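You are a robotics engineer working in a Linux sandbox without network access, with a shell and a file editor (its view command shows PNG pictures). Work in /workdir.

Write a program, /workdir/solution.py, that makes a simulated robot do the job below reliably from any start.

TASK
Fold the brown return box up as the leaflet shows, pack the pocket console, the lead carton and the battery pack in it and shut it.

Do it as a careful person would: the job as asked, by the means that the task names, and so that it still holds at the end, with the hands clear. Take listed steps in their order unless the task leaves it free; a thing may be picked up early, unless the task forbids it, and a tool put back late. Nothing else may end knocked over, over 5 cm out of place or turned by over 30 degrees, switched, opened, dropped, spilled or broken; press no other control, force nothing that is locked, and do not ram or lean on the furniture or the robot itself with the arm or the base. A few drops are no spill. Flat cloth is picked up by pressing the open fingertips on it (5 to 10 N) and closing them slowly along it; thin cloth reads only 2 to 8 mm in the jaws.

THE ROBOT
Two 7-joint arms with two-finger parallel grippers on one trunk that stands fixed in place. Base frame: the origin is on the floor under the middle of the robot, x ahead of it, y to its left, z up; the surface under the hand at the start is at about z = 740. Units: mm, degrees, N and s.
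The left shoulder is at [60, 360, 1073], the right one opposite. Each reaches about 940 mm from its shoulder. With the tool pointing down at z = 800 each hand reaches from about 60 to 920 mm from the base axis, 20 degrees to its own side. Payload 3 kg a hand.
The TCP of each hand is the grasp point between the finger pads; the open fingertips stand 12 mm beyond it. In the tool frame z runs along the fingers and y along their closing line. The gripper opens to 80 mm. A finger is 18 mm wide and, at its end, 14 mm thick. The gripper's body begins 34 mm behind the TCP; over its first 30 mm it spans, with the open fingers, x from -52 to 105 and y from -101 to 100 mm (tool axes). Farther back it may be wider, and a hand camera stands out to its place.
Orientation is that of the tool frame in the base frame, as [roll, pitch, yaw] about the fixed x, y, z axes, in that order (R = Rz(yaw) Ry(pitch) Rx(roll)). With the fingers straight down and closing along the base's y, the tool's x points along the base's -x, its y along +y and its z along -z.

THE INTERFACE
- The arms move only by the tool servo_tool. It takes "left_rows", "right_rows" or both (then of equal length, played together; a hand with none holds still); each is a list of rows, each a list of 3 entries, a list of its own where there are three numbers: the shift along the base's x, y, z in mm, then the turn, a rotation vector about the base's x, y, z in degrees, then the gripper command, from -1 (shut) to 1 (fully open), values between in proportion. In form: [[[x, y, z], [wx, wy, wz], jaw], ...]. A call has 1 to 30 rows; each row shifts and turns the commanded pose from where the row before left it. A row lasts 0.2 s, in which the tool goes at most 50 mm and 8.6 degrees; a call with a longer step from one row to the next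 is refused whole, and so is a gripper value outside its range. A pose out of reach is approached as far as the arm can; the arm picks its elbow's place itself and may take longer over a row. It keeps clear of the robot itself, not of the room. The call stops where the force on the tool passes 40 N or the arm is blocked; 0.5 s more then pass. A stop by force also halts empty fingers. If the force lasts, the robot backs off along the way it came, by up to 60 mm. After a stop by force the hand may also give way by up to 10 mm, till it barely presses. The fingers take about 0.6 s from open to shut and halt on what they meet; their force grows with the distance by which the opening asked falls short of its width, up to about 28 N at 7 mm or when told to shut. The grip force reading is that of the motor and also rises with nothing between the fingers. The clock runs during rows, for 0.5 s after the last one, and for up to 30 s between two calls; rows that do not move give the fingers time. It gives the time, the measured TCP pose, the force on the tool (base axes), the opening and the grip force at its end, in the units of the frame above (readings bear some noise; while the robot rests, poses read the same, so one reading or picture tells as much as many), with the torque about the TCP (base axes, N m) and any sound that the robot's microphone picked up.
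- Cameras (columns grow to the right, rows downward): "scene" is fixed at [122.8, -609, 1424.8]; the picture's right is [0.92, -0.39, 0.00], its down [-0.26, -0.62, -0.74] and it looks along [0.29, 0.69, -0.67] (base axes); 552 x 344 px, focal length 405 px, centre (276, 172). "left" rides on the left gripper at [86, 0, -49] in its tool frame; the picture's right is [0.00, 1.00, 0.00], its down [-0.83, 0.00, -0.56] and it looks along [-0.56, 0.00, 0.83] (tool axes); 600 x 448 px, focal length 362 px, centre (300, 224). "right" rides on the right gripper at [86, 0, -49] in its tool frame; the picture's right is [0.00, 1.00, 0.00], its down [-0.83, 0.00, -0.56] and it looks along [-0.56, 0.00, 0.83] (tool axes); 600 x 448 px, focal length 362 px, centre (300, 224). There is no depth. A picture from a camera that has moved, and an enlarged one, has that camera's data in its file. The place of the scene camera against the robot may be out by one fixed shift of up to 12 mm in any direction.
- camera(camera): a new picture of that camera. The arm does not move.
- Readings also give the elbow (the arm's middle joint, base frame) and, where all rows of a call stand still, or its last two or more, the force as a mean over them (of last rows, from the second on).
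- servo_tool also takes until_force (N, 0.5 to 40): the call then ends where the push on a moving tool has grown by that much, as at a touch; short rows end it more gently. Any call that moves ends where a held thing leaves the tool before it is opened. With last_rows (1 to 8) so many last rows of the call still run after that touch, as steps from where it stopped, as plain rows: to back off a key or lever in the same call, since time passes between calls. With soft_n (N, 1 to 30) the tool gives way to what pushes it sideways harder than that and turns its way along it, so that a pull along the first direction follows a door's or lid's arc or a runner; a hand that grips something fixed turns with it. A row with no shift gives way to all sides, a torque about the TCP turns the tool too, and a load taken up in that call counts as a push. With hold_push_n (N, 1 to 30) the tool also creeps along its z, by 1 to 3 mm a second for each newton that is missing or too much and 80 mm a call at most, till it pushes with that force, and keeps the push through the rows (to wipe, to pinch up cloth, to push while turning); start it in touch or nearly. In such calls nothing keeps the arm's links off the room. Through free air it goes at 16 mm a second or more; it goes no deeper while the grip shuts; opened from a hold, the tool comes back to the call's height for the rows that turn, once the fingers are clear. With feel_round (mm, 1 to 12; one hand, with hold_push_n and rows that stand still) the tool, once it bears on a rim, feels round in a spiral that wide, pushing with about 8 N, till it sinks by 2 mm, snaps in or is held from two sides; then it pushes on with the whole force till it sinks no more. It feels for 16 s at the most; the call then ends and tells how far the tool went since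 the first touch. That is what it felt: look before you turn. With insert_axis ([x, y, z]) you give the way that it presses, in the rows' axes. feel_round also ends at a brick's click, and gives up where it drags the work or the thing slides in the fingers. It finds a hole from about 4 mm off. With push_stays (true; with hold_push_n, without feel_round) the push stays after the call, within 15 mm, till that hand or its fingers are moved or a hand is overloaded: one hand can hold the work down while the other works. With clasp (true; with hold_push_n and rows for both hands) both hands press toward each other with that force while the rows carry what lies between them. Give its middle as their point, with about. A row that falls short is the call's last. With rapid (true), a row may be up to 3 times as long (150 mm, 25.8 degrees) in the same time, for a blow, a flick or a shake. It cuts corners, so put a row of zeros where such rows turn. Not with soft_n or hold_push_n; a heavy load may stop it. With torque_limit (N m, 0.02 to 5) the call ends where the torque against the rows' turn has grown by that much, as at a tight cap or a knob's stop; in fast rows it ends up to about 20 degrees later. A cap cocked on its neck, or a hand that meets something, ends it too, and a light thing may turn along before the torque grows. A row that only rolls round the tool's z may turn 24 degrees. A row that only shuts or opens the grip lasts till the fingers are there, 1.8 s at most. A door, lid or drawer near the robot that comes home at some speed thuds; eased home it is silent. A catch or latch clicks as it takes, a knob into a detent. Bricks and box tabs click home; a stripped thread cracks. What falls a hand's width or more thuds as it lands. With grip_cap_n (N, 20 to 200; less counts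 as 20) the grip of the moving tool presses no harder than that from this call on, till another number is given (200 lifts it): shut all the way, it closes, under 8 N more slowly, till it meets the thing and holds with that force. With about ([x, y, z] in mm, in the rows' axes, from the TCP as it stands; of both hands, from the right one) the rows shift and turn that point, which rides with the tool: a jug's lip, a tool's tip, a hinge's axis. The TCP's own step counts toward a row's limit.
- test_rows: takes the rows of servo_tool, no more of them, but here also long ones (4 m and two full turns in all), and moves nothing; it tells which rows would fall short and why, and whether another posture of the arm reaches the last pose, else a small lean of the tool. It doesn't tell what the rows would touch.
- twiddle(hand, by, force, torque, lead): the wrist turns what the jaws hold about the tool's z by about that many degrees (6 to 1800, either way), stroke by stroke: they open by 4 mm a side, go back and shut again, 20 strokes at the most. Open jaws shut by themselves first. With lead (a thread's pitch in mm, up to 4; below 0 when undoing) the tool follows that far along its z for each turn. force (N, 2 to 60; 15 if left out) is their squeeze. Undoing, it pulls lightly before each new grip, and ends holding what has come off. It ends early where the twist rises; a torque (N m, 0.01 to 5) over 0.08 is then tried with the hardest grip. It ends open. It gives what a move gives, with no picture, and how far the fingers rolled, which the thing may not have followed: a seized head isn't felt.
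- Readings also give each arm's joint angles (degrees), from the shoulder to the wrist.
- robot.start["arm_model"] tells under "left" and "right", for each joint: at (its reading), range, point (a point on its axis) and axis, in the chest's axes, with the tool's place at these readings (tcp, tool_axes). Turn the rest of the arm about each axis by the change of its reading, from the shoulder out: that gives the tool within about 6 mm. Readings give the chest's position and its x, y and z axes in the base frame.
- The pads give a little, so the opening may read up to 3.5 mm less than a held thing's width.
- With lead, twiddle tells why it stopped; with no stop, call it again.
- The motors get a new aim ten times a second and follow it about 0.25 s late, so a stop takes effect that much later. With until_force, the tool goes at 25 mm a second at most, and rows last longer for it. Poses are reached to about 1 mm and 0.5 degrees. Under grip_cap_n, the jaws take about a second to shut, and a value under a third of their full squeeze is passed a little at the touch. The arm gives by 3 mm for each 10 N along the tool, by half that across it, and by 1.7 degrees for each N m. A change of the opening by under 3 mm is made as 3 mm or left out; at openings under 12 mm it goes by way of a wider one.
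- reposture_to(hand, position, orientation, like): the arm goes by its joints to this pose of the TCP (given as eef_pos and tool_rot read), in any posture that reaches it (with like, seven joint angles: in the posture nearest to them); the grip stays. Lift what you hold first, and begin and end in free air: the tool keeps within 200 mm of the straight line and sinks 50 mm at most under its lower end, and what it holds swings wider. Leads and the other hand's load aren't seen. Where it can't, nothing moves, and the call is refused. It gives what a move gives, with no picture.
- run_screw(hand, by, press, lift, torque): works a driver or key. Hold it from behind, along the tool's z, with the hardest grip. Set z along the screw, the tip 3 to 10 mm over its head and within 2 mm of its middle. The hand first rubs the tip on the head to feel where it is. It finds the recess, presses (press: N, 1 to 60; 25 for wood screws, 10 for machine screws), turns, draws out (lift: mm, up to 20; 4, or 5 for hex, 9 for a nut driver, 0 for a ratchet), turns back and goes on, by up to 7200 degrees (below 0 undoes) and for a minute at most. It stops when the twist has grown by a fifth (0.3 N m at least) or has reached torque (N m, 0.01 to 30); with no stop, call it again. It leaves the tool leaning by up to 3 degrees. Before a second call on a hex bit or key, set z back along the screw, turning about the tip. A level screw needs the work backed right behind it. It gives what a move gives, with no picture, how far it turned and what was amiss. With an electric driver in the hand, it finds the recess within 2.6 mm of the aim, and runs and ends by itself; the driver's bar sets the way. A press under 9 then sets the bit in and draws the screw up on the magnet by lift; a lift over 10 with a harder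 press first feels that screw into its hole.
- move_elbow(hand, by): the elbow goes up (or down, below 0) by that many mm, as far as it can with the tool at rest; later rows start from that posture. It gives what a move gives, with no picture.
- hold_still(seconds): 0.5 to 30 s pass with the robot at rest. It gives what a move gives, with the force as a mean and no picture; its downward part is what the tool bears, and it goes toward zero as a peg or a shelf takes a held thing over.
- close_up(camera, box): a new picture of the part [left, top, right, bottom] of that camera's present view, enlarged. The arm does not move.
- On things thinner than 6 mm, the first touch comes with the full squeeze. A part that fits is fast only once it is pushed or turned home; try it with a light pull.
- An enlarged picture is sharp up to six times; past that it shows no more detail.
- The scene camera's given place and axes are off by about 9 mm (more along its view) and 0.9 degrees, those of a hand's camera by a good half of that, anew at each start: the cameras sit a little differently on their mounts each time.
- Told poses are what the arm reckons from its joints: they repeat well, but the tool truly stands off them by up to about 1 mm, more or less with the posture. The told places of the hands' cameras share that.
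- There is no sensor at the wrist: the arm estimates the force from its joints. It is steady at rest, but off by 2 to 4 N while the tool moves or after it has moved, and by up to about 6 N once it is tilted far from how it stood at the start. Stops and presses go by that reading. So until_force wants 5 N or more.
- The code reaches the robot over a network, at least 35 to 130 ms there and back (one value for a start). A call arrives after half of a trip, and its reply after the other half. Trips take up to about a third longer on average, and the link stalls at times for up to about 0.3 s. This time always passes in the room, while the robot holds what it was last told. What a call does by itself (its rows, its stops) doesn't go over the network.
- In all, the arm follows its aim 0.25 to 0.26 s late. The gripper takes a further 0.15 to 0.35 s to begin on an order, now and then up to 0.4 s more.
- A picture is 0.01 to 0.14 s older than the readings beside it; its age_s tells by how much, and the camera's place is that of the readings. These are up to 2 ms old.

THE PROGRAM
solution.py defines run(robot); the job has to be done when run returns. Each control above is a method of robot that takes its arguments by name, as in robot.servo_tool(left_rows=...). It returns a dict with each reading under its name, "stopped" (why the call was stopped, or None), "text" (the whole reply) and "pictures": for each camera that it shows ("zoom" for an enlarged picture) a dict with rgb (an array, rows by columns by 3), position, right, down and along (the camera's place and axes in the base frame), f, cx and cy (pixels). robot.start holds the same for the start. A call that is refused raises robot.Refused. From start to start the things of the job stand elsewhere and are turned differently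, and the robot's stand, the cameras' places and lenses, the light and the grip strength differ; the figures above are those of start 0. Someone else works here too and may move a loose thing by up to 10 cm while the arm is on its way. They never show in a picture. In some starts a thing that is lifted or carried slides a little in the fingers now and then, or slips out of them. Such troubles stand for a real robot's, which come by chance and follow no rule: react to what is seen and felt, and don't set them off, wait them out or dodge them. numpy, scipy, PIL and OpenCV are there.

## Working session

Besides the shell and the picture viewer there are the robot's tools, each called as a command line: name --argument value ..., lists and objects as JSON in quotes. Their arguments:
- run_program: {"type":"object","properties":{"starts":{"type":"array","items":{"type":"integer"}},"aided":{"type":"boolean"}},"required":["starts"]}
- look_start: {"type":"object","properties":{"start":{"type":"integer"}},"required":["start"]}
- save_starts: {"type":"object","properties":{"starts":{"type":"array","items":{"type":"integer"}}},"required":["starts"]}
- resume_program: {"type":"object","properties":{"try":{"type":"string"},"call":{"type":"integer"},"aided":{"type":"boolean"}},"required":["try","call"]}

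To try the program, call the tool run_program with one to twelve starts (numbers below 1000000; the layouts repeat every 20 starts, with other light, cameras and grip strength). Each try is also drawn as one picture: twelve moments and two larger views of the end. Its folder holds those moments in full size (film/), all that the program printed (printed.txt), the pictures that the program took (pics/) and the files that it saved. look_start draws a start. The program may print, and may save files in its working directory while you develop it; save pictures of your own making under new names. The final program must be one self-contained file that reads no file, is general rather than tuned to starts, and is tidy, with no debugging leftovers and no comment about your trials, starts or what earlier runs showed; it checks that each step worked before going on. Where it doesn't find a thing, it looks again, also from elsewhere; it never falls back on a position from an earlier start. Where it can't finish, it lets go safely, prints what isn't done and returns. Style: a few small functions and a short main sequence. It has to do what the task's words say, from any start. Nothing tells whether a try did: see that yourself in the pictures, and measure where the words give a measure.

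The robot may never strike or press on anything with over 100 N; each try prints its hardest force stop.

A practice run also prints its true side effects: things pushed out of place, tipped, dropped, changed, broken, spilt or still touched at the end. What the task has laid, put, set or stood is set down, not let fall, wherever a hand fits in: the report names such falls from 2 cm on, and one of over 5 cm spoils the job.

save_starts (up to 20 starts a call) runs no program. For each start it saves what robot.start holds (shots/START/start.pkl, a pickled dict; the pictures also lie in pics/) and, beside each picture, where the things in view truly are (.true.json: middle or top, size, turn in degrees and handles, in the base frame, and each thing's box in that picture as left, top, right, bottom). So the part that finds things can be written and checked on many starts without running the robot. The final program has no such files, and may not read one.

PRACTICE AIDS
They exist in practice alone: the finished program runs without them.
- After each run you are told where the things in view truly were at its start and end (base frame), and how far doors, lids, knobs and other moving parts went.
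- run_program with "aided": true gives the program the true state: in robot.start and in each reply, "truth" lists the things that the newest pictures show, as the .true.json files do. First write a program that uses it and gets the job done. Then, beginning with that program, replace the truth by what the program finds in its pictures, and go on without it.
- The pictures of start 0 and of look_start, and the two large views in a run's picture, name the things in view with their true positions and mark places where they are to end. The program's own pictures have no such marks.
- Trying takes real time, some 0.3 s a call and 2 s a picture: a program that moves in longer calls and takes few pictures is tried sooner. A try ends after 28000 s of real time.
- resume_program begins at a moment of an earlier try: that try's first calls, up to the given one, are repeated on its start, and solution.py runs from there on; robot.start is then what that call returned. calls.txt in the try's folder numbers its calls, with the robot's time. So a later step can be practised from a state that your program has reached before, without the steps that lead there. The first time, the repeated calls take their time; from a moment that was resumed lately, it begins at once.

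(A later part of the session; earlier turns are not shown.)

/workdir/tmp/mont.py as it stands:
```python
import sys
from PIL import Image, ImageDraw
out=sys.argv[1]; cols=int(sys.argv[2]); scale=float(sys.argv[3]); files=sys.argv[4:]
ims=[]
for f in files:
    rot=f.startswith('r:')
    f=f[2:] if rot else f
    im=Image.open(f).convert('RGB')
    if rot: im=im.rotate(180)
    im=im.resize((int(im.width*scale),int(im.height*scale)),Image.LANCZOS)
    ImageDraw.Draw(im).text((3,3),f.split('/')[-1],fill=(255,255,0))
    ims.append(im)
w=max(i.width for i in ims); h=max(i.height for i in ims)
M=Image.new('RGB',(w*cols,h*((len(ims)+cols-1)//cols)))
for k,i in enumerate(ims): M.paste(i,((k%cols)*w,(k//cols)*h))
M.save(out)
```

View /workdir/tmp/m.png

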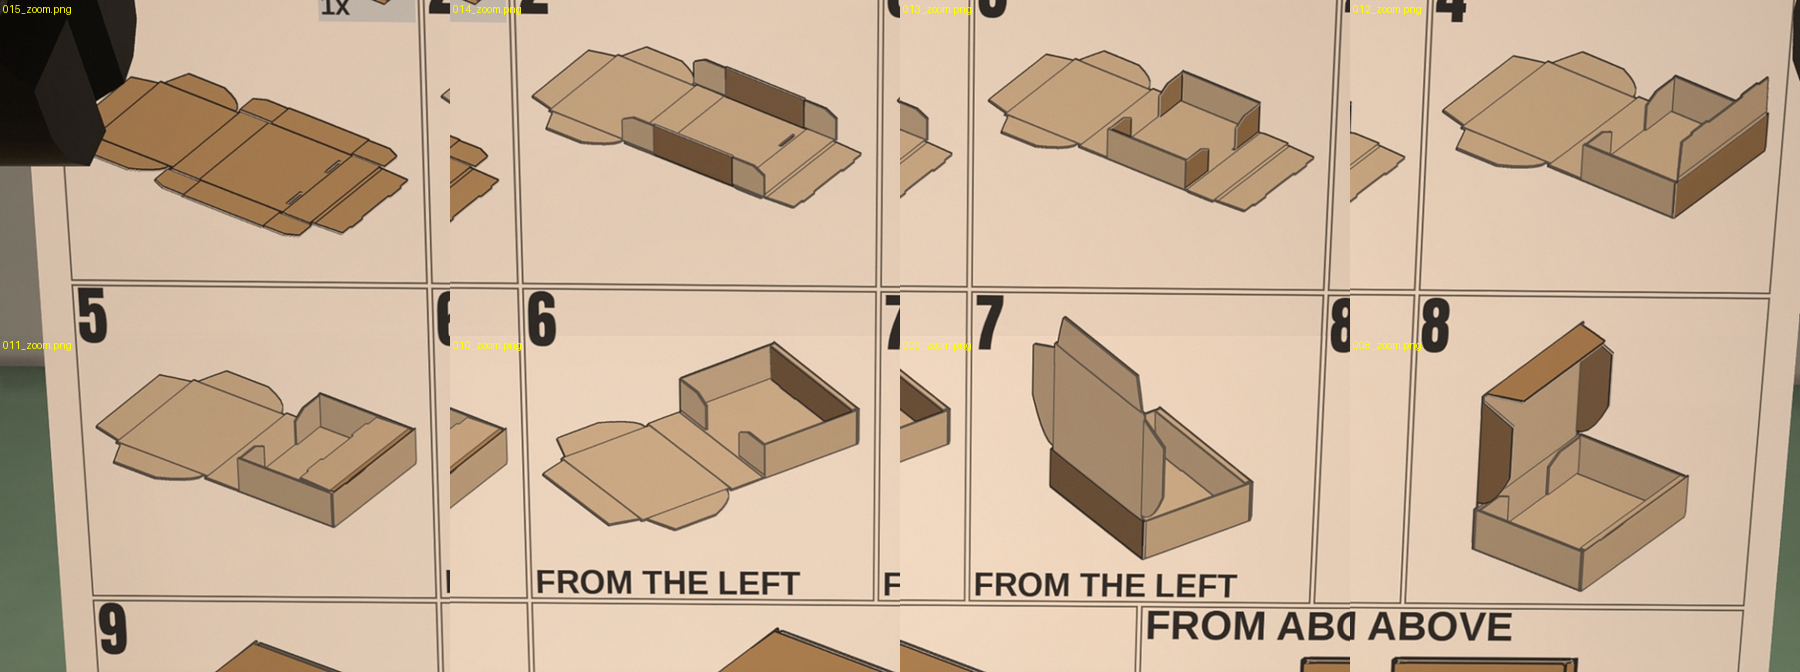

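View /workdir/tmp/m2.png

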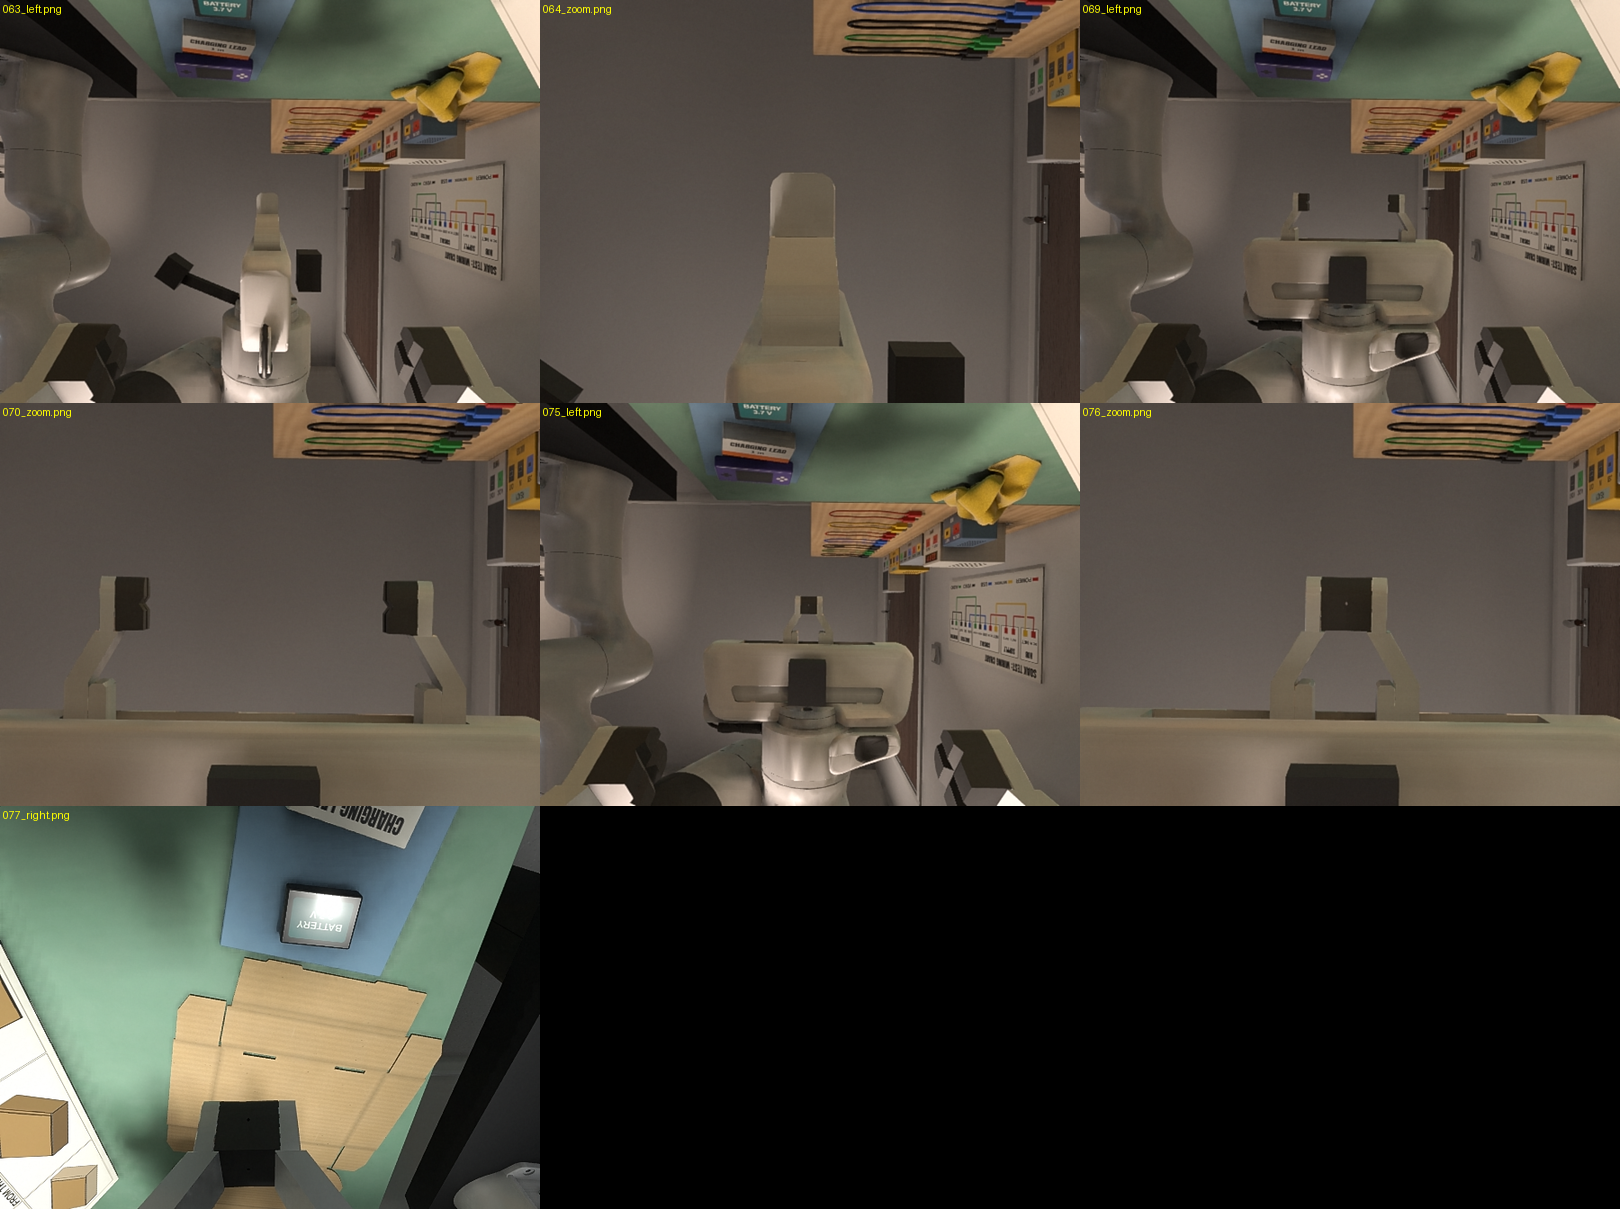

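```bash
cd /workdir; cat > tmp/geo.py <<'EOF'
import json,numpy as np,collections
acc=collections.defaultdict(list)
for s in range(20):
    T={}
    for c in ['scene','left','right']:
        for t in json.load(open(f'shots/{s}/pics/000_{c}.true.json'))['things']:
            T[t['name']]=t
    b=T['brown return box']; c=np.array(b['centre']); a=np.radians(b['yaw'])
    R=np.array([[np.cos(a),np.sin(a),0],[-np.sin(a),np.cos(a),0],[0,0,1]])
    for n,t in T.items():
        if 'pivot' in t:
            acc[n+' pivot'].append(R@(np.array(t['pivot'])-c)); acc[n+' centre'].append(R@(np.array(t['centre'])-c))
            if 'handles' in t: acc[n+' handle'].append(R@(np.array(t['handles'][0])-c))
    acc['inside'].append(R@(np.array(T['brown return box inside']['top'])-c))
for k in sorted(acc): print(k[17:] if len(k)>17 else k,len(acc[k]),np.mean(acc[k],0).round(1))
EOF
python3 tmp/geo.py
cat > tmp/ortho.py <<'EOF'
import json,numpy as np,cv2,sys
def ortho(path,c,yaw,z,u0,u1,v0,v1,res):
    J=json.load(open(path+'.json')); im=cv2.imread(path+'.png')
    a=np.radians(yaw); U,V=np.meshgrid(np.arange(u0,u1,res),np.arange(v1,v0,-res))
    P=np.stack([c[0]+U*np.cos(a)-V*np.sin(a),c[1]+U*np.sin(a)+V*np.cos(a),np.full_like(U,z,dtype=float)],-1)-J['position']
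    d=P@J['along']; x=P@J['right']/d*J['f']+J['cx']-.5; y=P@J['down']/d*J['f']+J['cy']-.5
    return cv2.remap(im,x.astype('f4'),y.astype('f4'),cv2.INTER_CUBIC)
if __name__=='__main__':
    P='runs/004_start0/pics/'
    o=ortho(P+'020_left',(416,124),-12.8,742.5,-170,170,-210,340,0.5)
    cv2.imwrite('tmp/o.png',np.hstack([o,ortho(P+'030_left',(416,124),-12.8,742.5,-170,170,-210,340,0.5)]))
EOF
python3 tmp/ortho.py; P=runs/004_start0/pics;  python3 tmp/mont.py tmp/m.png 3 1 $P/0{25,30,36,42,47,53}_left.png
```

```text
Traceback (most recent call last):
  File "/workdir/tmp/geo.py", line 14, in <module>
    acc['inside'].append(R@(np.array(T['brown return box inside']['top'])-c))
                                     ~^^^^^^^^^^^^^^^^^^^^^^^^^^^
KeyError: 'brown return box inside'
```

View /workdir/tmp/o.png

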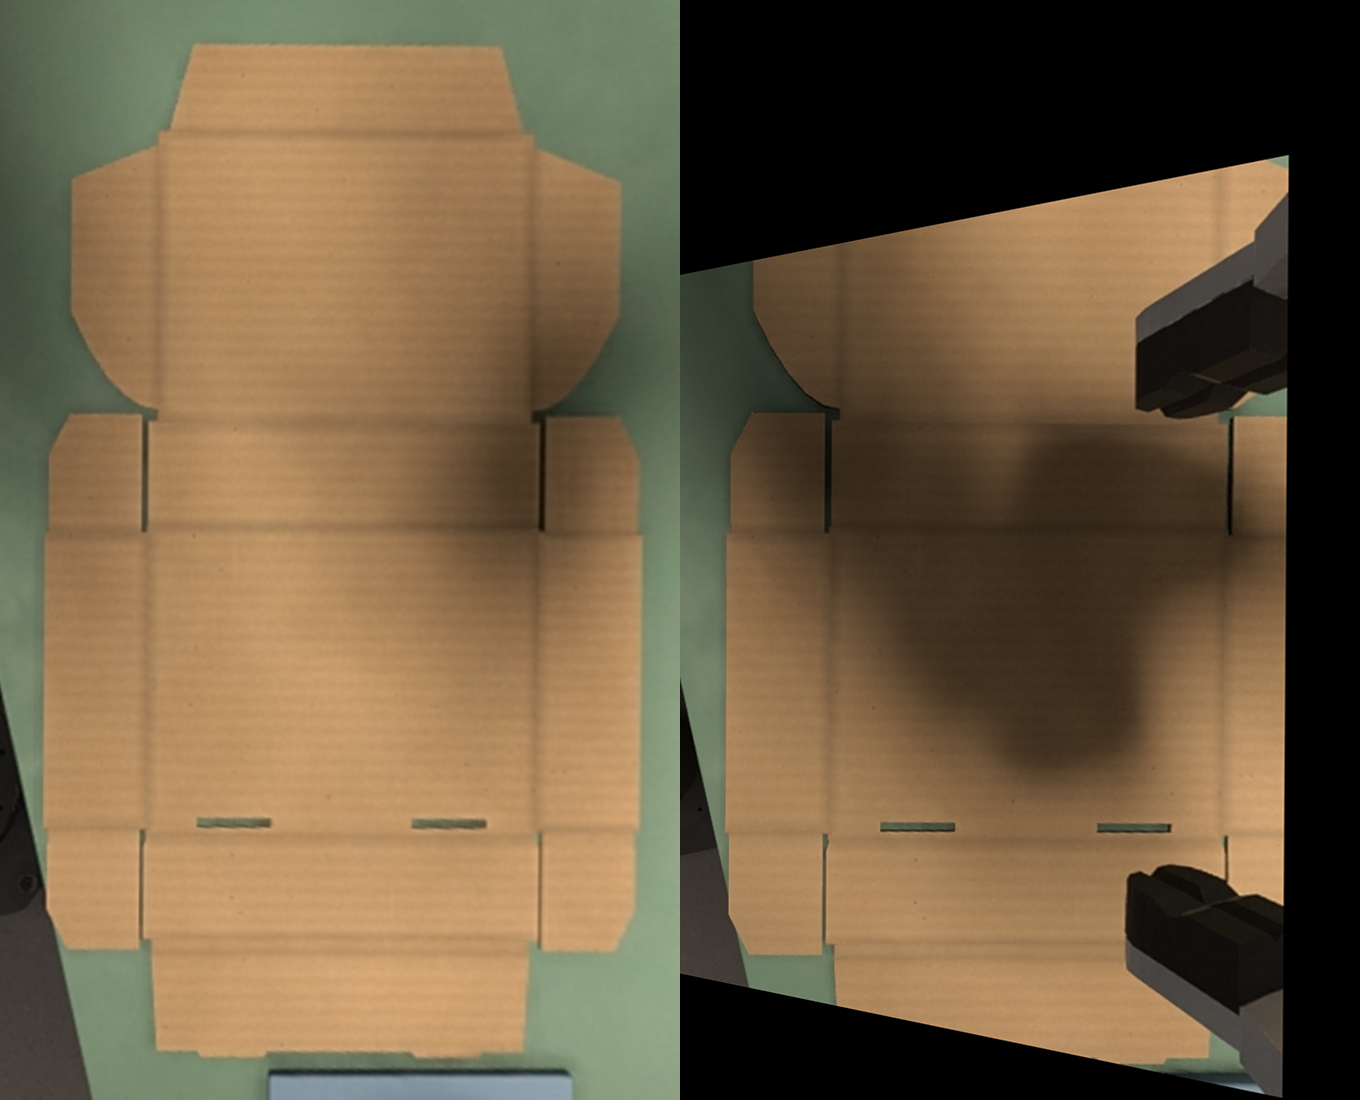

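```bash
cd /workdir; sed -i "s/    acc\['inside'\]/    if 'brown return box inside' in T: acc['inside']/" tmp/geo.py; python3 tmp/geo.py; python3 - <<'EOF'
import pickle,numpy as np
for s in range(3):
    d=pickle.load(open(f'/workdir/shots/{s}/start.pkl','rb'))
    from scipy.spatial.transform import Rotation as Rot
    for h in ['left','right']:
        R=Rot.from_euler('xyz',d[h+'_tool_rot'],degrees=True).as_matrix(); c=d['pictures'][h]
        print(s,h,(R.T@(c['position']-d[h+'_eef_pos'])).round(1),(R.T@c['right']).round(4),(R.T@c['along']).round(4))
EOF
```

```text
back wall centre 18 [1.000e-01 1.022e+02 0.000e+00]
back wall pivot 18 [-0.  76.7  0. ]
front wall centre 17 [-1.000e-01 -1.023e+02  0.000e+00]
front wall pivot 17 [ -0.1 -76.4   0. ]
inner wall centre 13 [  -0.  -159.6    0. ]
inner wall handle 13 [  -0.  -176.5    0. ]
inner wall pivot 13 [   0.  -134.4    0. ]
left back ear centre 13 [-121.7  102.1    0. ]
left back ear handle 13 [-111.4  123.9    0. ]
left back ear pivot 13 [-122.6   73.5    0. ]
left front ear centre 8 [-122.3 -102.     0. ]
left front ear handle 8 [-112.  -124.9    0. ]
left front ear pivot 8 [-122.9  -72.8    0. ]
left lid wing centre 6 [-110.4  202.8    0. ]
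left lid wing handle 6 [-125.8  214.9    0. ]
left lid wing pivot 6 [-91.  199.7   0. ]
left side centre 13 [-122.2    0.3    0. ]
left side pivot 13 [-96.6   0.3   0. ]
lid centre 10 [  0.4 199.1   0. ]
lid flap centre 3 [  1.7 291.9   0. ]
lid flap handle 3 [  2.  305.5   0. ]
lid flap pivot 3 [  1.6 270.5   0. ]
lid pivot 10 [  0.2 127.5   0. ]
right back ear centre 18 [122.1 101.7   0. ]
right back ear handle 18 [117.7 123.6   0. ]
right back ear pivot 18 [122.9  73.1   0. ]
right front ear centre 14 [ 122.  -102.5    0. ]
right front ear handle 14 [ 117.7 -125.2    0. ]
right front ear pivot 14 [122.6 -73.    0. ]
right lid wing centre 10 [111.7 202.4   0. ]
right lid wing handle 10 [127.1 214.2   0. ]
right lid wing pivot 10 [ 92.  199.1   0. ]
right side centre 20 [ 1.222e+02 -1.000e-01  0.000e+00]
right side pivot 20 [96.4 -0.1  0. ]
wall top centre 14 [ 1.000e-01 -1.313e+02  0.000e+00]
wall top pivot 14 [-1.000e-01 -1.274e+02  0.000e+00]
inside 19 [-0.   1.7  2. ]
0 left [ 86.   -0.2 -49.1] [ 9.0e-04  1.0e+00 -2.9e-03] [-0.562   0.0029  0.827 ]
0 right [ 86.2  -0.  -48.6] [ 4.0e-04  1.0e+00 -3.3e-03] [-0.5616  0.0029  0.8274]
1 left [ 86.   -0.2 -49.3] [-1.7e-03  1.0e+00 -8.0e-04] [-5.640e-01 -4.000e-04  8.258e-01]
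1 right [ 86.   -0.2 -48.6] [-2.1e-03  1.0e+00  1.0e-04] [-0.5645 -0.0013  0.8255]
2 left [ 85.8  -0.4 -49.1] [1.3e-03 1.0e+00 6.0e-04] [-5.621e-01  3.000e-04  8.271e-01]
2 right [ 86.5   0.2 -48.6] [7.e-04 1.e+00 4.e-04] [-0.5629 -0.      0.8266]
```

```bash
cd /workdir; cat > dev.py <<'EOF'
"""Development helpers (not part of the final program)."""
import numpy as np, time
from scipy.spatial.transform import Rotation as Rot
np.set_printoptions(precision=1, suppress=True, linewidth=200)
def rot(ax,a): return Rot.from_euler(ax,a,degrees=True).as_matrix()
def Rx(a): return rot('x',a)
def Ry(a): return rot('y',a)
def Rz(a): return rot('z',a)
def R_of(rpy): return Rot.from_euler('xyz', rpy, degrees=True).as_matrix()
def rv(R): return Rot.from_matrix(R).as_rotvec(degrees=True)
DOWN=np.diag([-1.,1,-1])
SHORT={'left side':'sL','right side':'sR','left front ear':'efL','right front ear':'efR','left back ear':'ebL','right back ear':'ebR','front wall':'fw','wall top':'wt','inner wall':'iw','back wall':'bw','lid':'lid','left lid wing':'wL','right lid wing':'wR','lid flap':'fl'}
class Bot:
    def __init__(s,robot):
        s.r=robot; s.st=robot.start; s.jaw={h:np.clip(s.st[h+'_opening']/40-1,-1,1) for h in('left','right')}
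        s.T={}; s.note(s.st); s.t0=time.time()
    def note(s,st):
        s.seen=set()
        for t in st.get('truth',[]): s.T[t['name']]=t; s.seen.add(t['name'])
    def pose(s,h): return np.array(s.st[h+'_eef_pos']),R_of(s.st[h+'_tool_rot'])
    def frame(s):
        b=s.T['brown return box']; s.c=np.array([*b['centre'][:2],740.]); s.B=Rz(b['yaw'])
    def W(s,p): return s.c+s.B@np.array(p,float)
    def L(s,p): return s.B.T@(np.array(p)-s.c)
    def angles(s):
        b=s.T['brown return box']
        return ' '.join(f"{v}={s.T['brown return box '+k]['now']:.0f}" for k,v in SHORT.items() if 'brown return box '+k in s.seen)+f" | {b['centre']} y{b['yaw']} t{b['tilt']}"
    def call(s,**kw):
        s.st=s.r.servo_tool(**kw); s.note(s.st)
        if s.st['stopped']: print('STOP',s.st['stopped'])
        for k in s.st:
            if 'sound' in k or 'heard' in k: print('SOUND',k,s.st[k])
        return s.st
    def hold(s,t=0.5): s.st=s.r.hold_still(seconds=t); s.note(s.st)
    def pic(s,cam):
        r=s.r.camera(camera=cam); s.note(r); return r['pictures'][cam]
    def rows(s,h,pts,mm,deg):
        p0,R0=s.pose(h); out=[]
        for pt in pts:
            p,R=np.array(pt[0],float),pt[1]
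            if len(pt)>2: s.jaw[h]=pt[2]
            d=p-p0; w=rv(R@R0.T); n=int(max(np.linalg.norm(d)/mm,np.linalg.norm(w)/deg))+1
            out+=[[list(d/n),list(w/n),float(s.jaw[h])]]*n; p0,R0=p,R
        return out
    def go(s,h,pts,mm=30,deg=6,**kw):
        rows=s.rows(h,pts,mm,deg)
        for i in range(0,len(rows),30):
            if s.call(**{h+'_rows':rows[i:i+30]},**kw)['stopped']: return False
        return True
    def gob(s,h,pts,**kw): return s.go(h,[(s.W(p[0]),s.B@p[1],*p[2:]) for p in pts],**kw)
    def show(s,tag='',hs=('left','right')):
        print(f"{tag} t={s.st['time_s']:.1f}",*[f"{h[0]}:{s.L(s.pose(h)[0])} F{s.B.T@np.array(s.st[h+'_force'])} o{s.st[h+'_opening']}" for h in hs],s.angles())
EOF
cat > solution.py <<'EOF'
import sys; sys.path.insert(0,'/workdir')
from dev import *
def run(robot):
    b=Bot(robot); b.frame(); b.pic('scene'); b.show('start')
    RL=Rx(-25)@Rz(90)@DOWN   # camera toward -v, leaning to +v
    RL=Rx(-15)@Rz(-90)@DOWN   # camera toward +v
    b.gob('left',[((-30,60,150),RL,-1)]); b.gob('left',[((-30,60,30),RL)]); b.show()
    b.gob('left',[((-30,60,5),RL)],mm=3,until_force=6); b.show('touch'); print(b.st['text'])
    b.hold(); b.show('hold')
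    for k in range(3):
        b.call(left_rows=[[[0,0,-1.5],[0,0,0],-1]]); b.show('step')
    for k in range(2):
        b.call(left_rows=[[[0,0,0],[0,0,0],-1]]*3); b.show('zero')
    b.call(left_rows=[[[0,0,0],[0,0,0],-1]]*8,hold_push_n=20,push_stays=True); b.show('push'); print(b.st['text'])
    RR=Rz(90)@DOWN
    b.gob('right',[((175,-55,150),RR,-1)]); b.show()
    b.gob('right',[((175,-55,25),RR,-1)]); b.show()
    b.gob('right',[((175,-55,2),RR)],mm=2,until_force=5); b.show('touch')
    b.hold(); b.show('hold'); b.pic('scene')
    b.gob('right',[((175,-55,12.6),RR)],mm=2); b.show('up')
    b.gob('right',[((160,-55,12.6),RR)],mm=2); b.show('in')
    b.gob('right',[((160,-55,12.6),RR)],mm=2); b.show('in')
    def tip(a,r=50):
        return (96.5+r*np.cos(np.radians(a))+14,-55,12.6+r*np.sin(np.radians(a)))
    for a in (5,10,20,30,45):
        b.gob('right',[(tip(a),RR)],mm=2); b.show(f'arc{a}')
    b.pic('scene');b.pic('right');b.pic('left')
    print(time.time()-b.t0)
EOF
```

```text
(no output)
```

run_program --starts '[18]' --aided true

```text
start 18: the program ran to its end; ended at 49 s after 32 calls; force stops 0; side effects: parcel is still touched; picture: runs/005_start18/film.png
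truly, at the start (base frame, mm): brown return box middle [536.0, 205.0, 741.0], turned 4.0 degrees; pocket console middle [670.0, -245.0, 757.0], turned 60.0 degrees; brown return box inside top [536.0, 207.0, 743.0], turned 4.0 degrees; lead carton middle [594.0, -196.0, 758.0], turned 53.0 degrees; battery pack middle [523.0, -150.0, 756.0], turned 63.0 degrees; brown return box back wall middle [528.0, 307.0, 741.0], turned to -0.0 degrees (shut 90.0, open 0.0); brown return box right side middle [658.0, 214.0, 741.0], turned to 0.0 degrees (shut 90.0, open 0.0); order board middle [603.0, -202.0, 744.0], turned 57.0 degrees; brown return box front wall middle [543.0, 103.0, 741.0], turned to -0.0 degrees (shut 90.0, open 0.0); brown return box left side middle [414.0, 196.0, 741.0], turned to -0.0 degrees (shut 90.0, open 0.0); brown return box wall top middle [546.0, 74.0, 741.0], turned to -0.0 degrees (shut 90.0, open 0.0); brown return box right back ear middle [650.0, 316.0, 741.0], turned to 0.0 degrees (shut 90.0, open 0.0); brown return box right front ear middle [665.0, 112.0, 741.0], turned to -0.0 degrees (shut 90.0, open 0.0); brown return box left back ear middle [407.0, 298.0, 741.0], turned to 0.0 degrees (shut 90.0, open 0.0); brown return box inner wall middle [548.0, 46.0, 741.0], turned to -0.0 degrees (shut 90.0, open 0.0); brown return box left front ear middle [422.0, 94.0, 741.0], turned to -0.0 degrees (shut 90.0, open 0.0)
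truly, at the end (base frame, mm): brown return box middle [537.0, 205.0, 741.0], turned 4.0 degrees; pocket console middle [670.0, -245.0, 757.0], turned 60.0 degrees; brown return box inside top [537.0, 207.0, 743.0], turned 4.0 degrees; lead carton middle [594.0, -196.0, 758.0], turned 53.0 degrees; brown return box back wall middle [530.0, 307.0, 741.0], turned to 0.0 degrees (shut 90.0, open 0.0); brown return box right front ear middle [666.0, 111.0, 742.0], turned to -0.0 degrees (shut 90.0, open 0.0); brown return box right side middle [659.0, 214.0, 742.0], turned to 0.0 degrees (shut 90.0, open 0.0); brown return box left back ear middle [408.0, 298.0, 742.0], turned to 0.0 degrees (shut 90.0, open 0.0); brown return box left side middle [416.0, 196.0, 742.0], turned to 0.0 degrees (shut 90.0, open 0.0); brown return box lid middle [523.0, 404.0, 742.0], turned to -0.0 degrees (shut 90.0, open 0.0); brown return box front wall middle [545.0, 103.0, 742.0], turned to -0.0 degrees (shut 90.0, open 0.0); brown return box right back ear middle [652.0, 315.0, 741.0], turned to 0.0 degrees (shut 90.0, open 0.0); brown return box wall top middle [547.0, 74.0, 742.0], turned to -0.0 degrees (shut 90.0, open 0.0); brown return box left lid wing middle [412.0, 399.0, 741.0], turned to 0.0 degrees (shut 90.0, open 0.0); brown return box inner wall middle [549.0, 46.0, 742.0], turned to -0.0 degrees (shut 90.0, open 0.0); brown return box left front ear middle [423.0, 94.0, 742.0], turned to -0.0 degrees (shut 90.0, open 0.0)
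truly, parts that move: brown return box back wall turns from 90 (shut) to 0 (open) degrees: -0 at the start, -0 to -0 on the way, 0 at the end; brown return box right side turns from 90 (shut) to 0 (open) degrees: 0 at the start, 0 to 0 on the way, 0 at the end; brown return box front wall turns from 90 (shut) to 0 (open) degrees: -0 at the start, -0 to -0 on the way, -0 at the end; brown return box left side turns from 90 (shut) to 0 (open) degrees: -0 at the start, -0 to -0 on the way, 0 at the end; brown return box wall top turns from 90 (shut) to 0 (open) degrees: -0 at the start, -0 to -0 on the way, -0 at the end; brown return box right back ear turns from 90 (shut) to 0 (open) degrees: 0 at the start, 0 to 0 on the way, 0 at the end; brown return box right front ear turns from 90 (shut) to 0 (open) degrees: -0 at the start, -0 to -0 on the way, -0 at the end; brown return box left back ear turns from 90 (shut) to 0 (open) degrees: 0 at the start, 0 to 0 on the way, 0 at the end
1.0, 0.0, 0.0004], [0.0, 1.0, 0.0002], [-0.0004, -0.0002, 1.0]]
 t=19.1 l:[-29.6  59.3  16.7] F[-2.3  0.6 19.9] o0.0 r:[163.7 -94.3 168.2] F[-0.6  0.3  0.8] o0.0 sL=0 sR=0 efL=-0 efR=-0 ebL=0 ebR=0 fw=-0 wt=-0 bw=0 lid=-0 wL=0 | [537.0, 205.0, 741.0] y4.0 t0
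 t=19.9 l:[-29.6  59.3  16.7] F[-2.4  0.9 19.9] o0.0 r:[163.4 -92.5 159.6] F[-1.3  2.   1.1] o0.0 sL=0 sR=0 efL=-0 efR=-0 ebL=0 ebR=0 fw=-0 wt=-0 bw=0 lid=-0 wL=0 | [537.0, 205.0, 741.0] y4.0 t0
touch t=26.8 l:[-29.3  59.2  16.7] F[-2.   0.7 19.3] o0.0 r:[160.3 -85.6 117.1] F[0.6 0.6 2.1] o0.0 sL=0 sR=0 efL=-0 efR=-0 ebL=0 ebR=0 fw=-0 wt=-0 bw=0 lid=-0 wL=0 | [537.0, 205.0, 741.0] y4.0 t0
hold t=27.9 l:[-29.2  59.2  16.7] F[-2.   0.6 19.7] o0.0 r:[160.3 -85.7 117.1] F[0.8 0.3 2.2] o0.0 sL=0 sR=0 efL=-0 efR=-0 ebL=0 ebR=0 fw=-0 wt=-0 bw=0 lid=-0 wL=0 | [537.0, 205.0, 741.0] y4.0 t0
up t=31.2 l:[-29.2  59.2  16.7] F[-1.3  0.8 19.4] o0.0 r:[158.6 -83.6 101.7] F[0.5 0.8 2.3] o0.0 sL=0 sR=0 efL=-0 efR=-0 ebL=0 ebR=0 fw=-0 wt=-0 iw=-0 bw=0 lid=-0 wL=0 | [537.0, 205.0, 741.0] y4.0 t0
in t=35.0 l:[-29.1  59.2  16.7] F[-1.1  0.8 19.3] o0.0 r:[155.3 -79.7  80.8] F[-0.5  0.8  1.5] o0.0 sL=0 sR=0 efL=-0 efR=-0 ebL=0 ebR=0 fw=-0 wt=-0 iw=-0 bw=0 lid=-0 wL=0 | [537.0, 205.0, 741.0] y4.0 t0
in t=39.0 l:[-28.8  59.3  16.8] F[-1.9 -1.  22.1] o0.0 r:[153.4 -76.5  67.1] F[-1.4  0.2  2.4] o0.0 sL=0 sR=0 efL=-0 efR=-0 ebL=0 ebR=0 fw=-0 wt=-0 iw=-0 bw=0 lid=-0 wL=0 | [537.0, 205.0, 741.0] y4.0 t0
arc5 t=40.2 l:[-28.7  59.2  16.8] F[-1.8 -0.9 21.9] o0.0 r:[152.6 -75.9  63.7] F[-0.7  0.2  2.4] o0.0 sL=0 sR=0 efL=-0 efR=-0 ebL=0 ebR=0 fw=-0 wt=-0 iw=-0 bw=0 lid=-0 wL=0 | [537.0, 205.0, 741.0] y4.0 t0
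arc10 t=41.6 l:[-28.7  59.2  16.8] F[-1.7 -0.8 21.5] o0.0 r:[150.9 -73.9  58.6] F[-0.3 -0.6  2.4] o0.0 sL=0 sR=0 efL=-0 efR=-0 ebL=0 ebR=0 fw=-0 wt=-0 iw=-0 bw=0 lid=-0 wL=0 | [537.0, 205.0, 741.0] y4.0 t0
arc20 t=42.8 l:[-28.7  59.2  16.8] F[-1.8 -0.6 21.6] o0.0 r:[150.1 -73.6  55.8] F[-0.5 -0.4  1.2] o0.0 sL=0 sR=0 efL=-0 efR=-0 ebL=0 ebR=0 fw=-0 wt=-0 iw=-0 bw=0 lid=-0 wL=0 | [537.0, 205.0, 741.0] y4.0 t0
arc30 t=46.2 l:[-28.6  59.2  16.8] F[-1.5 -0.8 21.7] o0.0 r:[146.  -69.9  48. ] F[-0.2  0.   0.6] o0.0 sL=0 sR=0 efL=-0 efR=-0 ebL=0 ebR=0 fw=-0 wt=-0 iw=-0 bw=0 lid=-0 wL=0 | [537.0, 205.0, 741.0] y4.0 t0
arc45 t=48.4 l:[-28.6  59.2  16.8] F[-1.5 -0.7 21.7] o0.0 r:[145.9 -69.8  48. ] F[-0.1 -0.1  0.6] o0.0 sL=0 sR=0 efL=-0 efR=-0 ebL=0 ebR=0 fw=-0 wt=-0 iw=-0 bw=0 lid=-0 wL=0 | [537.0, 205.0, 741.0] y4.0 t0
76.55564427375793
```

```bash
cd /workdir; cut -c1-330 runs/005_start18/printed.txt | head -70 | grep -v -E "^(right_|chest)"; P=runs/005_start18/pics; python3 tmp/mont.py tmp/m.png 2 1.2 $(ls $P/*.png | tail -4)
```

```text
start t=0.0 l:[ 15.3   9.3 305.8] F[0. 0. 0.] o80.0 r:[  70.9 -436.4  324.7] F[0. 0. 0.] o80.0 sL=-0 sR=0 efL=-0 efR=-0 ebL=0 ebR=0 fw=-0 wt=-0 iw=-0 bw=-0 | [536.0, 205.0, 741.0] y4.0 t0
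 t=5.1 l:[-29.3  60.6  30.1] F[-1.3  0.4  2.1] o0.0 r:[  70.7 -436.7  324.8] F[0.3 0.8 1.4] o80.0 sL=-0 sR=0 efL=-0 ebL=0 ebR=0 fw=-0 wt=-0 bw=-0 lid=0 wL=0 wR=0 | [536.0, 205.0, 741.0] y4.0 t0
STOP stopped in row 7 (left hand): the force on the tool changed by as much as was asked; the commanded pose now lies on the row's line, as far along as the tool got
touch t=7.1 l:[-30.1  59.5  17. ] F[0.8 0.2 2.3] o0.0 r:[  70.8 -436.7  324.7] F[-0.2  0.7  1.4] o80.0 sL=0 sR=0 efL=0 ebL=0 ebR=0 fw=0 wt=-0 bw=0 lid=-0 wL=0 wR=0 | [536.0, 205.0, 741.0] y4.0 t0
time_s: 7.1
left_eef_pos: [501.8, 262.3, 757.0]
left_tool_rot: [-179.8, 14.7, 93.9]
left_force: [0.8, 0.3, 2.3]
left_ft_torque: [0.05, 0.08, 0.04]
left_opening: 0.0
left_finger_force: 18.8
left_joint angles: [7.6, 25.5, 6.8, 141.1, 51.0, 14.4, -122.1]
left_elbow: [266.9, 321.9, 1323.0]
left joints allow a turn about the tool's z of: [170.0, -250.0]
stopped in row 7 (left hand): the force on the tool changed by as much as was asked; the commanded pose now lies on the row's line, as far along as the tool got
hold t=8.2 l:[-30.1  59.5  17. ] F[ 0.7 -0.2  1.9] o0.0 r:[  70.8 -436.7  324.7] F[-0.   0.8  1.3] o80.0 sL=0 sR=0 efL=-0 ebL=0 ebR=0 fw=0 wt=-0 bw=0 lid=-0 wL=0 wR=0 | [536.0, 205.0, 741.0] y4.0 t0
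step t=9.0 l:[-30.1  59.5  16.9] F[-0.8 -0.3  7.4] o0.0 r:[  70.7 -436.7  324.7] F[-0.   0.8  1.4] o80.0 sL=0 sR=0 efL=-0 ebL=0 ebR=0 fw=0 wt=-0 bw=0 lid=-0 wL=0 wR=0 | [536.0, 205.0, 741.0] y4.0 t0
step t=9.8 l:[-30.   59.5  16.8] F[-1.4 -0.1  9.4] o0.0 r:[  70.7 -436.8  324.8] F[-0.1  0.8  1.3] o80.0 sL=0 sR=0 efL=-0 ebL=0 ebR=0 fw=-0 wt=-0 bw=0 lid=-0 wL=0 wR=0 | [536.0, 205.0, 741.0] y4.0 t0
step t=10.6 l:[-30.   59.5  16.8] F[-2.3  0.1 12.5] o0.0 r:[  70.6 -436.8  324.8] F[-0.   0.8  1.3] o80.0 sL=0 sR=0 efL=-0 ebL=0 ebR=0 fw=-0 wt=-0 bw=0 lid=-0 wL=0 wR=0 | [536.0, 205.0, 741.0] y4.0 t0
zero t=11.8 l:[-29.9  59.5  16.8] F[-2.1 -0.3 12.3] o0.0 r:[  70.6 -436.8  324.8] F[-0.1  0.7  1.3] o80.0 sL=0 sR=0 efL=-0 ebL=0 ebR=0 fw=-0 wt=-0 bw=0 lid=-0 wL=0 wR=0 | [536.0, 205.0, 741.0] y4.0 t0
zero t=13.0 l:[-29.9  59.5  16.8] F[-1.9 -0.5 12.1] o0.0 r:[  70.6 -436.8  324.8] F[-0.   0.8  1.3] o80.0 sL=0 sR=0 efL=-0 ebL=0 ebR=0 fw=-0 wt=-0 bw=0 lid=-0 wL=0 wR=0 | [536.0, 205.0, 741.0] y4.0 t0
push t=15.2 l:[-29.7  59.5  16.6] F[-4.1 -0.1 20.1] o0.0 r:[  70.4 -436.9  324.9] F[-0.1  0.7  1.4] o80.0 sL=0 sR=0 efL=-0 ebL=0 ebR=0 fw=-0 wt=-0 bw=0 lid=-0 wL=0 wR=0 | [536.0, 205.0, 741.0] y4.0 t0
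time_s: 15.2
left_eef_pos: [502.2, 262.3, 756.6]
left_tool_rot: [180.0, 14.6, 93.9]
left_force: [-4.1, -0.4, 20.1]
left_mean force: [-4.29, -0.43, 19.92]
left_still pressing with: 20
left_ft_torque: [0.16, 0.13, 0.06]
left_opening: 0.0
left_finger_force: 19.3
left_joint angles: [7.6, 25.6, 6.9, 141.1, 51.0, 14.2, -122.2]
left_elbow: [267.1, 321.9, 1322.2]
left joints allow a turn about the tool's z of: [170.0, -250.0]
 t=19.1 l:[-29.6  59.3  16.7] F[-2.3  0.6 19.9] o0.0 r:[163.7 -94.3 168.2] F[-0.6  0.3  0.8] o0.0 sL=0 sR=0 efL=-0 efR=-0 ebL=0 ebR=0 fw=-0 wt=-0 bw=0 lid=-0 wL=0 | [537.0, 205.0, 741.0] y4.0 t0
 t=19.9 l:[-29.6  59.3  16.7] F[-2.4  0.9 19.9] o0.0 r:[163.4 -92.5 159.6] F[-1.3  2.   1.1] o0.0 sL=0 sR=0 efL=-0 efR=-0 ebL=0 ebR=0 fw=-0 wt=-0 bw=0 lid=-0 wL=0 | [537.0, 205.0, 741.0] y4.0 t0
touch t=26.8 l:[-29.3  59.2  16.7] F[-2.   0.7 19.3] o0.0 r:[160.3 -85.6 117.1] F[0.6 0.6 2.1] o0.0 sL=0 sR=0 efL=-0 efR=-0 ebL=0 ebR=0 fw=-0 wt=-0 bw=0 lid=-0 wL=0 | [537.0, 205.0, 741.0] y4.0 t0
hold t=27.9 l:[-29.2  59.2  16.7] F[-2.   0.6 19.7] o0.0 r:[160.3 -85.7 117.1] F[0.8 0.3 2.2] o0.0 sL=0 sR=0 efL=-0 efR=-0 ebL=0 ebR=0 fw=-0 wt=-0 bw=0 lid=-0 wL=0 | [537.0, 205.0, 741.0] y4.0 t0
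up t=31.2 l:[-29.2  59.2  16.7] F[-1.3  0.8 19.4] o0.0 r:[158.6 -83.6 101.7] F[0.5 0.8 2.3] o0.0 sL=0 sR=0 efL=-0 efR=-0 ebL=0 ebR=0 fw=-0 wt=-0 iw=-0 bw=0 lid=-0 wL=0 | [537.0, 205.0, 741.0] y4.0 t0
in t=35.0 l:[-29.1  59.2  16.7] F[-1.1  0.8 19.3] o0.0 r:[155.3 -79.7  80.8] F[-0.5  0.8  1.5] o0.0 sL=0 sR=0 efL=-0 efR=-0 ebL=0 ebR=0 fw=-0 wt=-0 iw=-0 bw=0 lid=-0 wL=0 | [537.0, 205.0, 741.0] y4.0 t0
in t=39.0 l:[-28.8  59.3  16.8] F[-1.9 -1.  22.1] o0.0 r:[153.4 -76.5  67.1] F[-1.4  0.2  2.4] o0.0 sL=0 sR=0 efL=-0 efR=-0 ebL=0 ebR=0 fw=-0 wt=-0 iw=-0 bw=0 lid=-0 wL=0 | [537.0, 205.0, 741.0] y4.0 t0
arc5 t=40.2 l:[-28.7  59.2  16.8] F[-1.8 -0.9 21.9] o0.0 r:[152.6 -75.9  63.7] F[-0.7  0.2  2.4] o0.0 sL=0 sR=0 efL=-0 efR=-0 ebL=0 ebR=0 fw=-0 wt=-0 iw=-0 bw=0 lid=-0 wL=0 | [537.0, 205.0, 741.0] y4.0 t0
arc10 t=41.6 l:[-28.7  59.2  16.8] F[-1.7 -0.8 21.5] o0.0 r:[150.9 -73.9  58.6] F[-0.3 -0.6  2.4] o0.0 sL=0 sR=0 efL=-0 efR=-0 ebL=0 ebR=0 fw=-0 wt=-0 iw=-0 bw=0 lid=-0 wL=0 | [537.0, 205.0, 741.0] y4.0 t0
arc20 t=42.8 l:[-28.7  59.2  16.8] F[-1.8 -0.6 21.6] o0.0 r:[150.1 -73.6  55.8] F[-0.5 -0.4  1.2] o0.0 sL=0 sR=0 efL=-0 efR=-0 ebL=0 ebR=0 fw=-0 wt=-0 iw=-0 bw=0 lid=-0 wL=0 | [537.0, 205.0, 741.0] y4.0 t0
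arc30 t=46.2 l:[-28.6  59.2  16.8] F[-1.5 -0.8 21.7] o0.0 r:[146.  -69.9  48. ] F[-0.2  0.   0.6] o0.0 sL=0 sR=0 efL=-0 efR=-0 ebL=0 ebR=0 fw=-0 wt=-0 iw=-0 bw=0 lid=-0 wL=0 | [537.0, 205.0, 741.0] y4.0 t0
arc45 t=48.4 l:[-28.6  59.2  16.8] F[-1.5 -0.7 21.7] o0.0 r:[145.9 -69.8  48. ] F[-0.1 -0.1  0.6] o0.0 sL=0 sR=0 efL=-0 efR=-0 ebL=0 ebR=0 fw=-0 wt=-0 iw=-0 bw=0 lid=-0 wL=0 | [537.0, 205.0, 741.0] y4.0 t0
76.55564427375793
```

View /workdir/tmp/m.png

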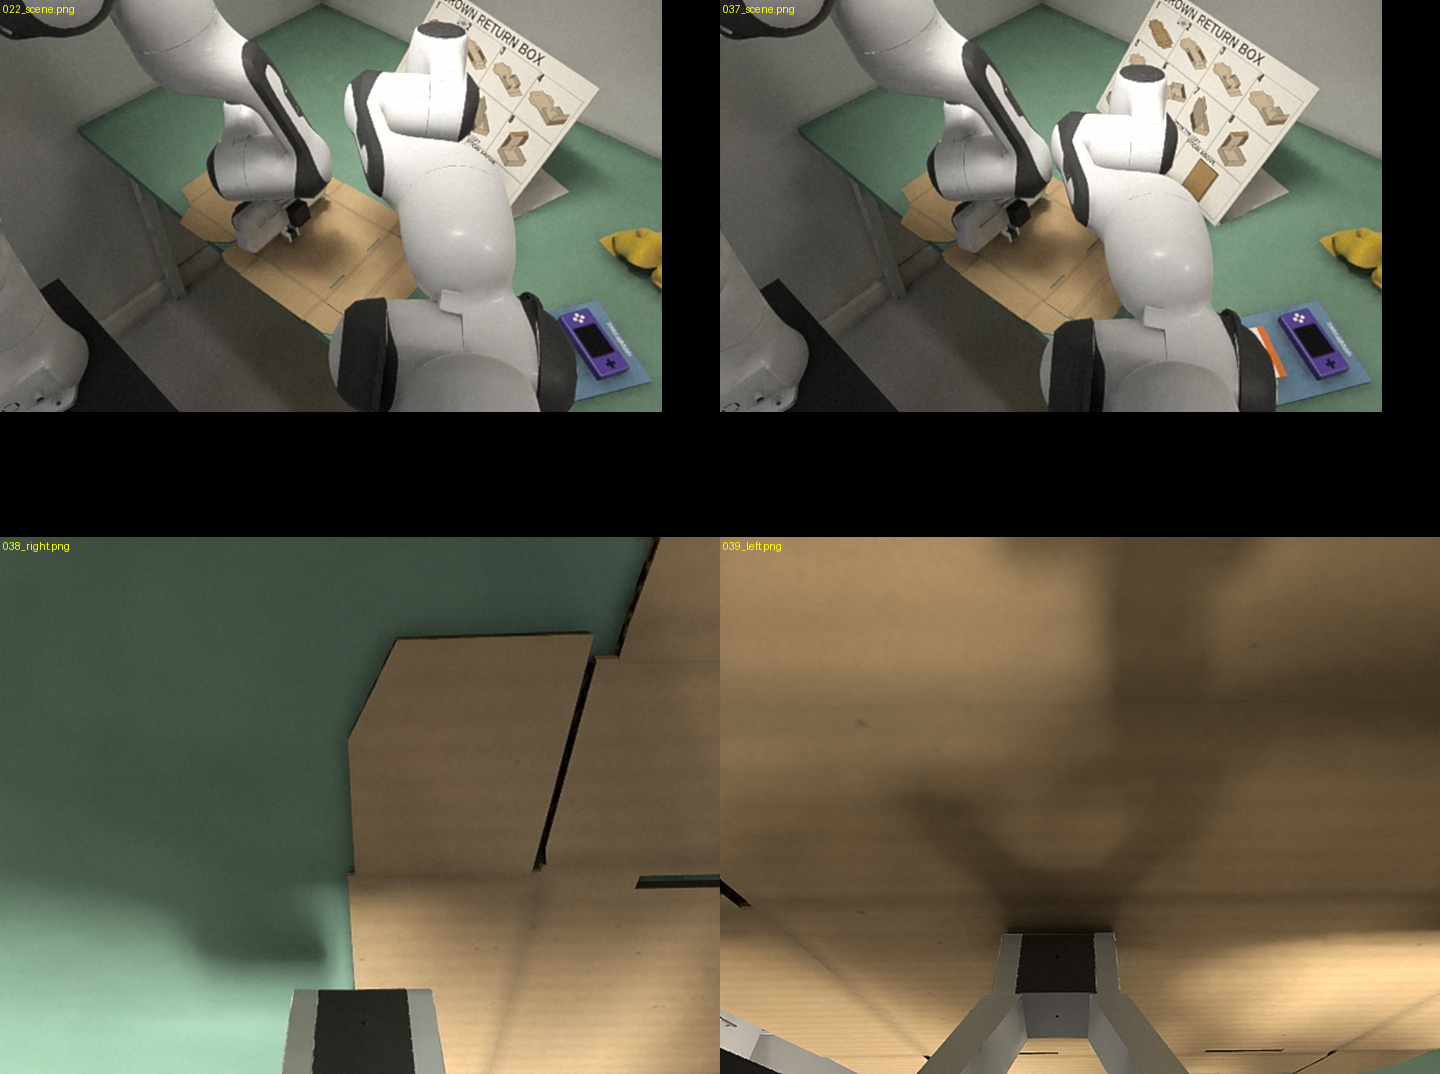

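```bash
cd /workdir; python3 - <<'EOF'
s=open('dev.py').read()
s=s.replace("s.T={}; s.note(s.st); s.t0=time.time()","s.T={}; s.note(s.st); s.t0=time.time(); s.cmd={h:s.pose(h) for h in ('left','right')}; s.n=0")
s=s.replace("""        s.st=s.r.servo_tool(**kw); s.note(s.st)
        if s.st['stopped']: print('STOP',s.st['stopped'])
        for k in s.st:
            if 'sound' in k or 'heard' in k: print('SOUND',k,s.st[k])
        return s.st""","""        s.st=s.r.servo_tool(**kw); s.note(s.st); s.n+=1
        for h in ('left','right'):
            if h+'_rows' in kw:
                p,R=s.cmd[h]
                for d,w,j in kw[h+'_rows']: p=p+np.array(d); R=Rot.from_rotvec(w,degrees=True).as_matrix()@R
                s.cmd[h]=s.pose(h) if s.st['stopped'] else (p,R)
                e=np.linalg.norm(s.cmd[h][0]-s.pose(h)[0])
                if e>8: log('  OFF',h,s.B.T@(s.pose(h)[0]-s.cmd[h][0]))
        for l in s.st['text'].split('\\n'):
            if not l.startswith(('left','right','chest','time_s')): log('  TXT',l[:200])
        return s.st""")
s=s.replace("p0,R0=s.pose(h); out=[]","p0,R0=s.cmd[h]; out=[]")
s=s.replace("s.st=s.r.hold_still(seconds=t);","s.n+=1; s.st=s.r.hold_still(seconds=t);").replace("r=s.r.camera(camera=cam);","s.n+=1; r=s.r.camera(camera=cam);")
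s=s.replace("""print(f"{tag} t=""","""log(f"#{s.n} {tag} t=""")
s=s.replace("class Bot:","def log(*a):\n    with open('log.txt','a') as f: print(*a,file=f)\nclass Bot:")
s=s.replace("""    def angles(s):
        b=s.T['brown return box']
        return ' '.join(f"{v}={s.T['brown return box '+k]['now']:.0f}" for k,v in SHORT.items() if 'brown return box '+k in s.seen)""","""    def angles(s):
        b=s.T['brown return box']
        return ' '.join(f"{v}={s.T['brown return box '+k]['now']:.0f}" for k,v in SHORT.items() if 'brown return box '+k in s.seen and abs(s.T['brown return box '+k]['now'])>.5)""")
open('dev.py','w').write(s)
EOF
cat > solution.py <<'EOF'
import sys; sys.path.insert(0,'/workdir')
from dev import *
def run(robot):
    b=Bot(robot); b.frame(); b.pic('scene'); b.show('start')
    def TP(tip,R,off): return (np.array(tip,float)-R@np.array(off,float),R)
    RL=Rx(-35)@Rz(90)@DOWN; oL=(-9,0,12)
    b.gob('left',[(*TP((-20,60,150),RL,oL),-1),TP((-20,60,10),RL,oL)])
    b.gob('left',[TP((-20,60,-3),RL,oL)],mm=2,until_force=6); b.show('touch',['left'])
    b.call(left_rows=[[[0,0,-2],[0,0,0],-1]]*3); b.show('press',['left']); log(b.st['left_joint angles'])
    RR=Rx(30)@Rz(-90)@DOWN; oR=(-9,-14,12)
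    log('tool y',RR[:,1])
    V=-40
    def go(u,z,**kw): b.gob('right',[(*TP((u,V,z),RR,oR),-1)],**kw)
    def show(t):
        p,R=b.pose('right'); log(f'#{b.n}',t,b.L(p+R@np.array(oR)),'F',b.B.T@b.st['right_force'],b.angles())
    go(156,150); show('above'); go(156,8); show('low');log(b.st['right_joint angles'])
    go(156,-4,mm=2,until_force=5); show('touch'); p,R=b.pose('right'); z0=b.L(p+R@np.array(oR))[2]
    b.pic('scene')
    go(156,z0+.5); show('up')
    for u in (150,148,147,146,145):
        go(u,z0+.5,mm=2); show(f'in{u}')
    def arc(a,r): return 96.5+r*np.cos(np.radians(a)),z0+.5+r*np.sin(np.radians(a))
    for a in (4,8,14,20,30,40):
        go(*arc(a,49),mm=2); show(f'arc{a}')
    b.pic('right')
    for a in (60,75,90,105,120,135,150):
        h=min(35,40*np.sin(np.radians(a)))
        u=96.5+(51.5*np.cos(np.radians(a)) if a<90 else h/np.tan(np.radians(a)))+1.5/np.sin(np.radians(a))
        go(u,h+1.5,mm=4); show(f'push{a}')
        go(u+35,h+1.5,mm=6); show(f'   back')
        if a in (90,150): b.hold(5); show('   5s')
    b.pic('scene');b.pic('right');b.pic('left')
    log(time.time()-b.t0)
EOF
```

```text
(no output)
```

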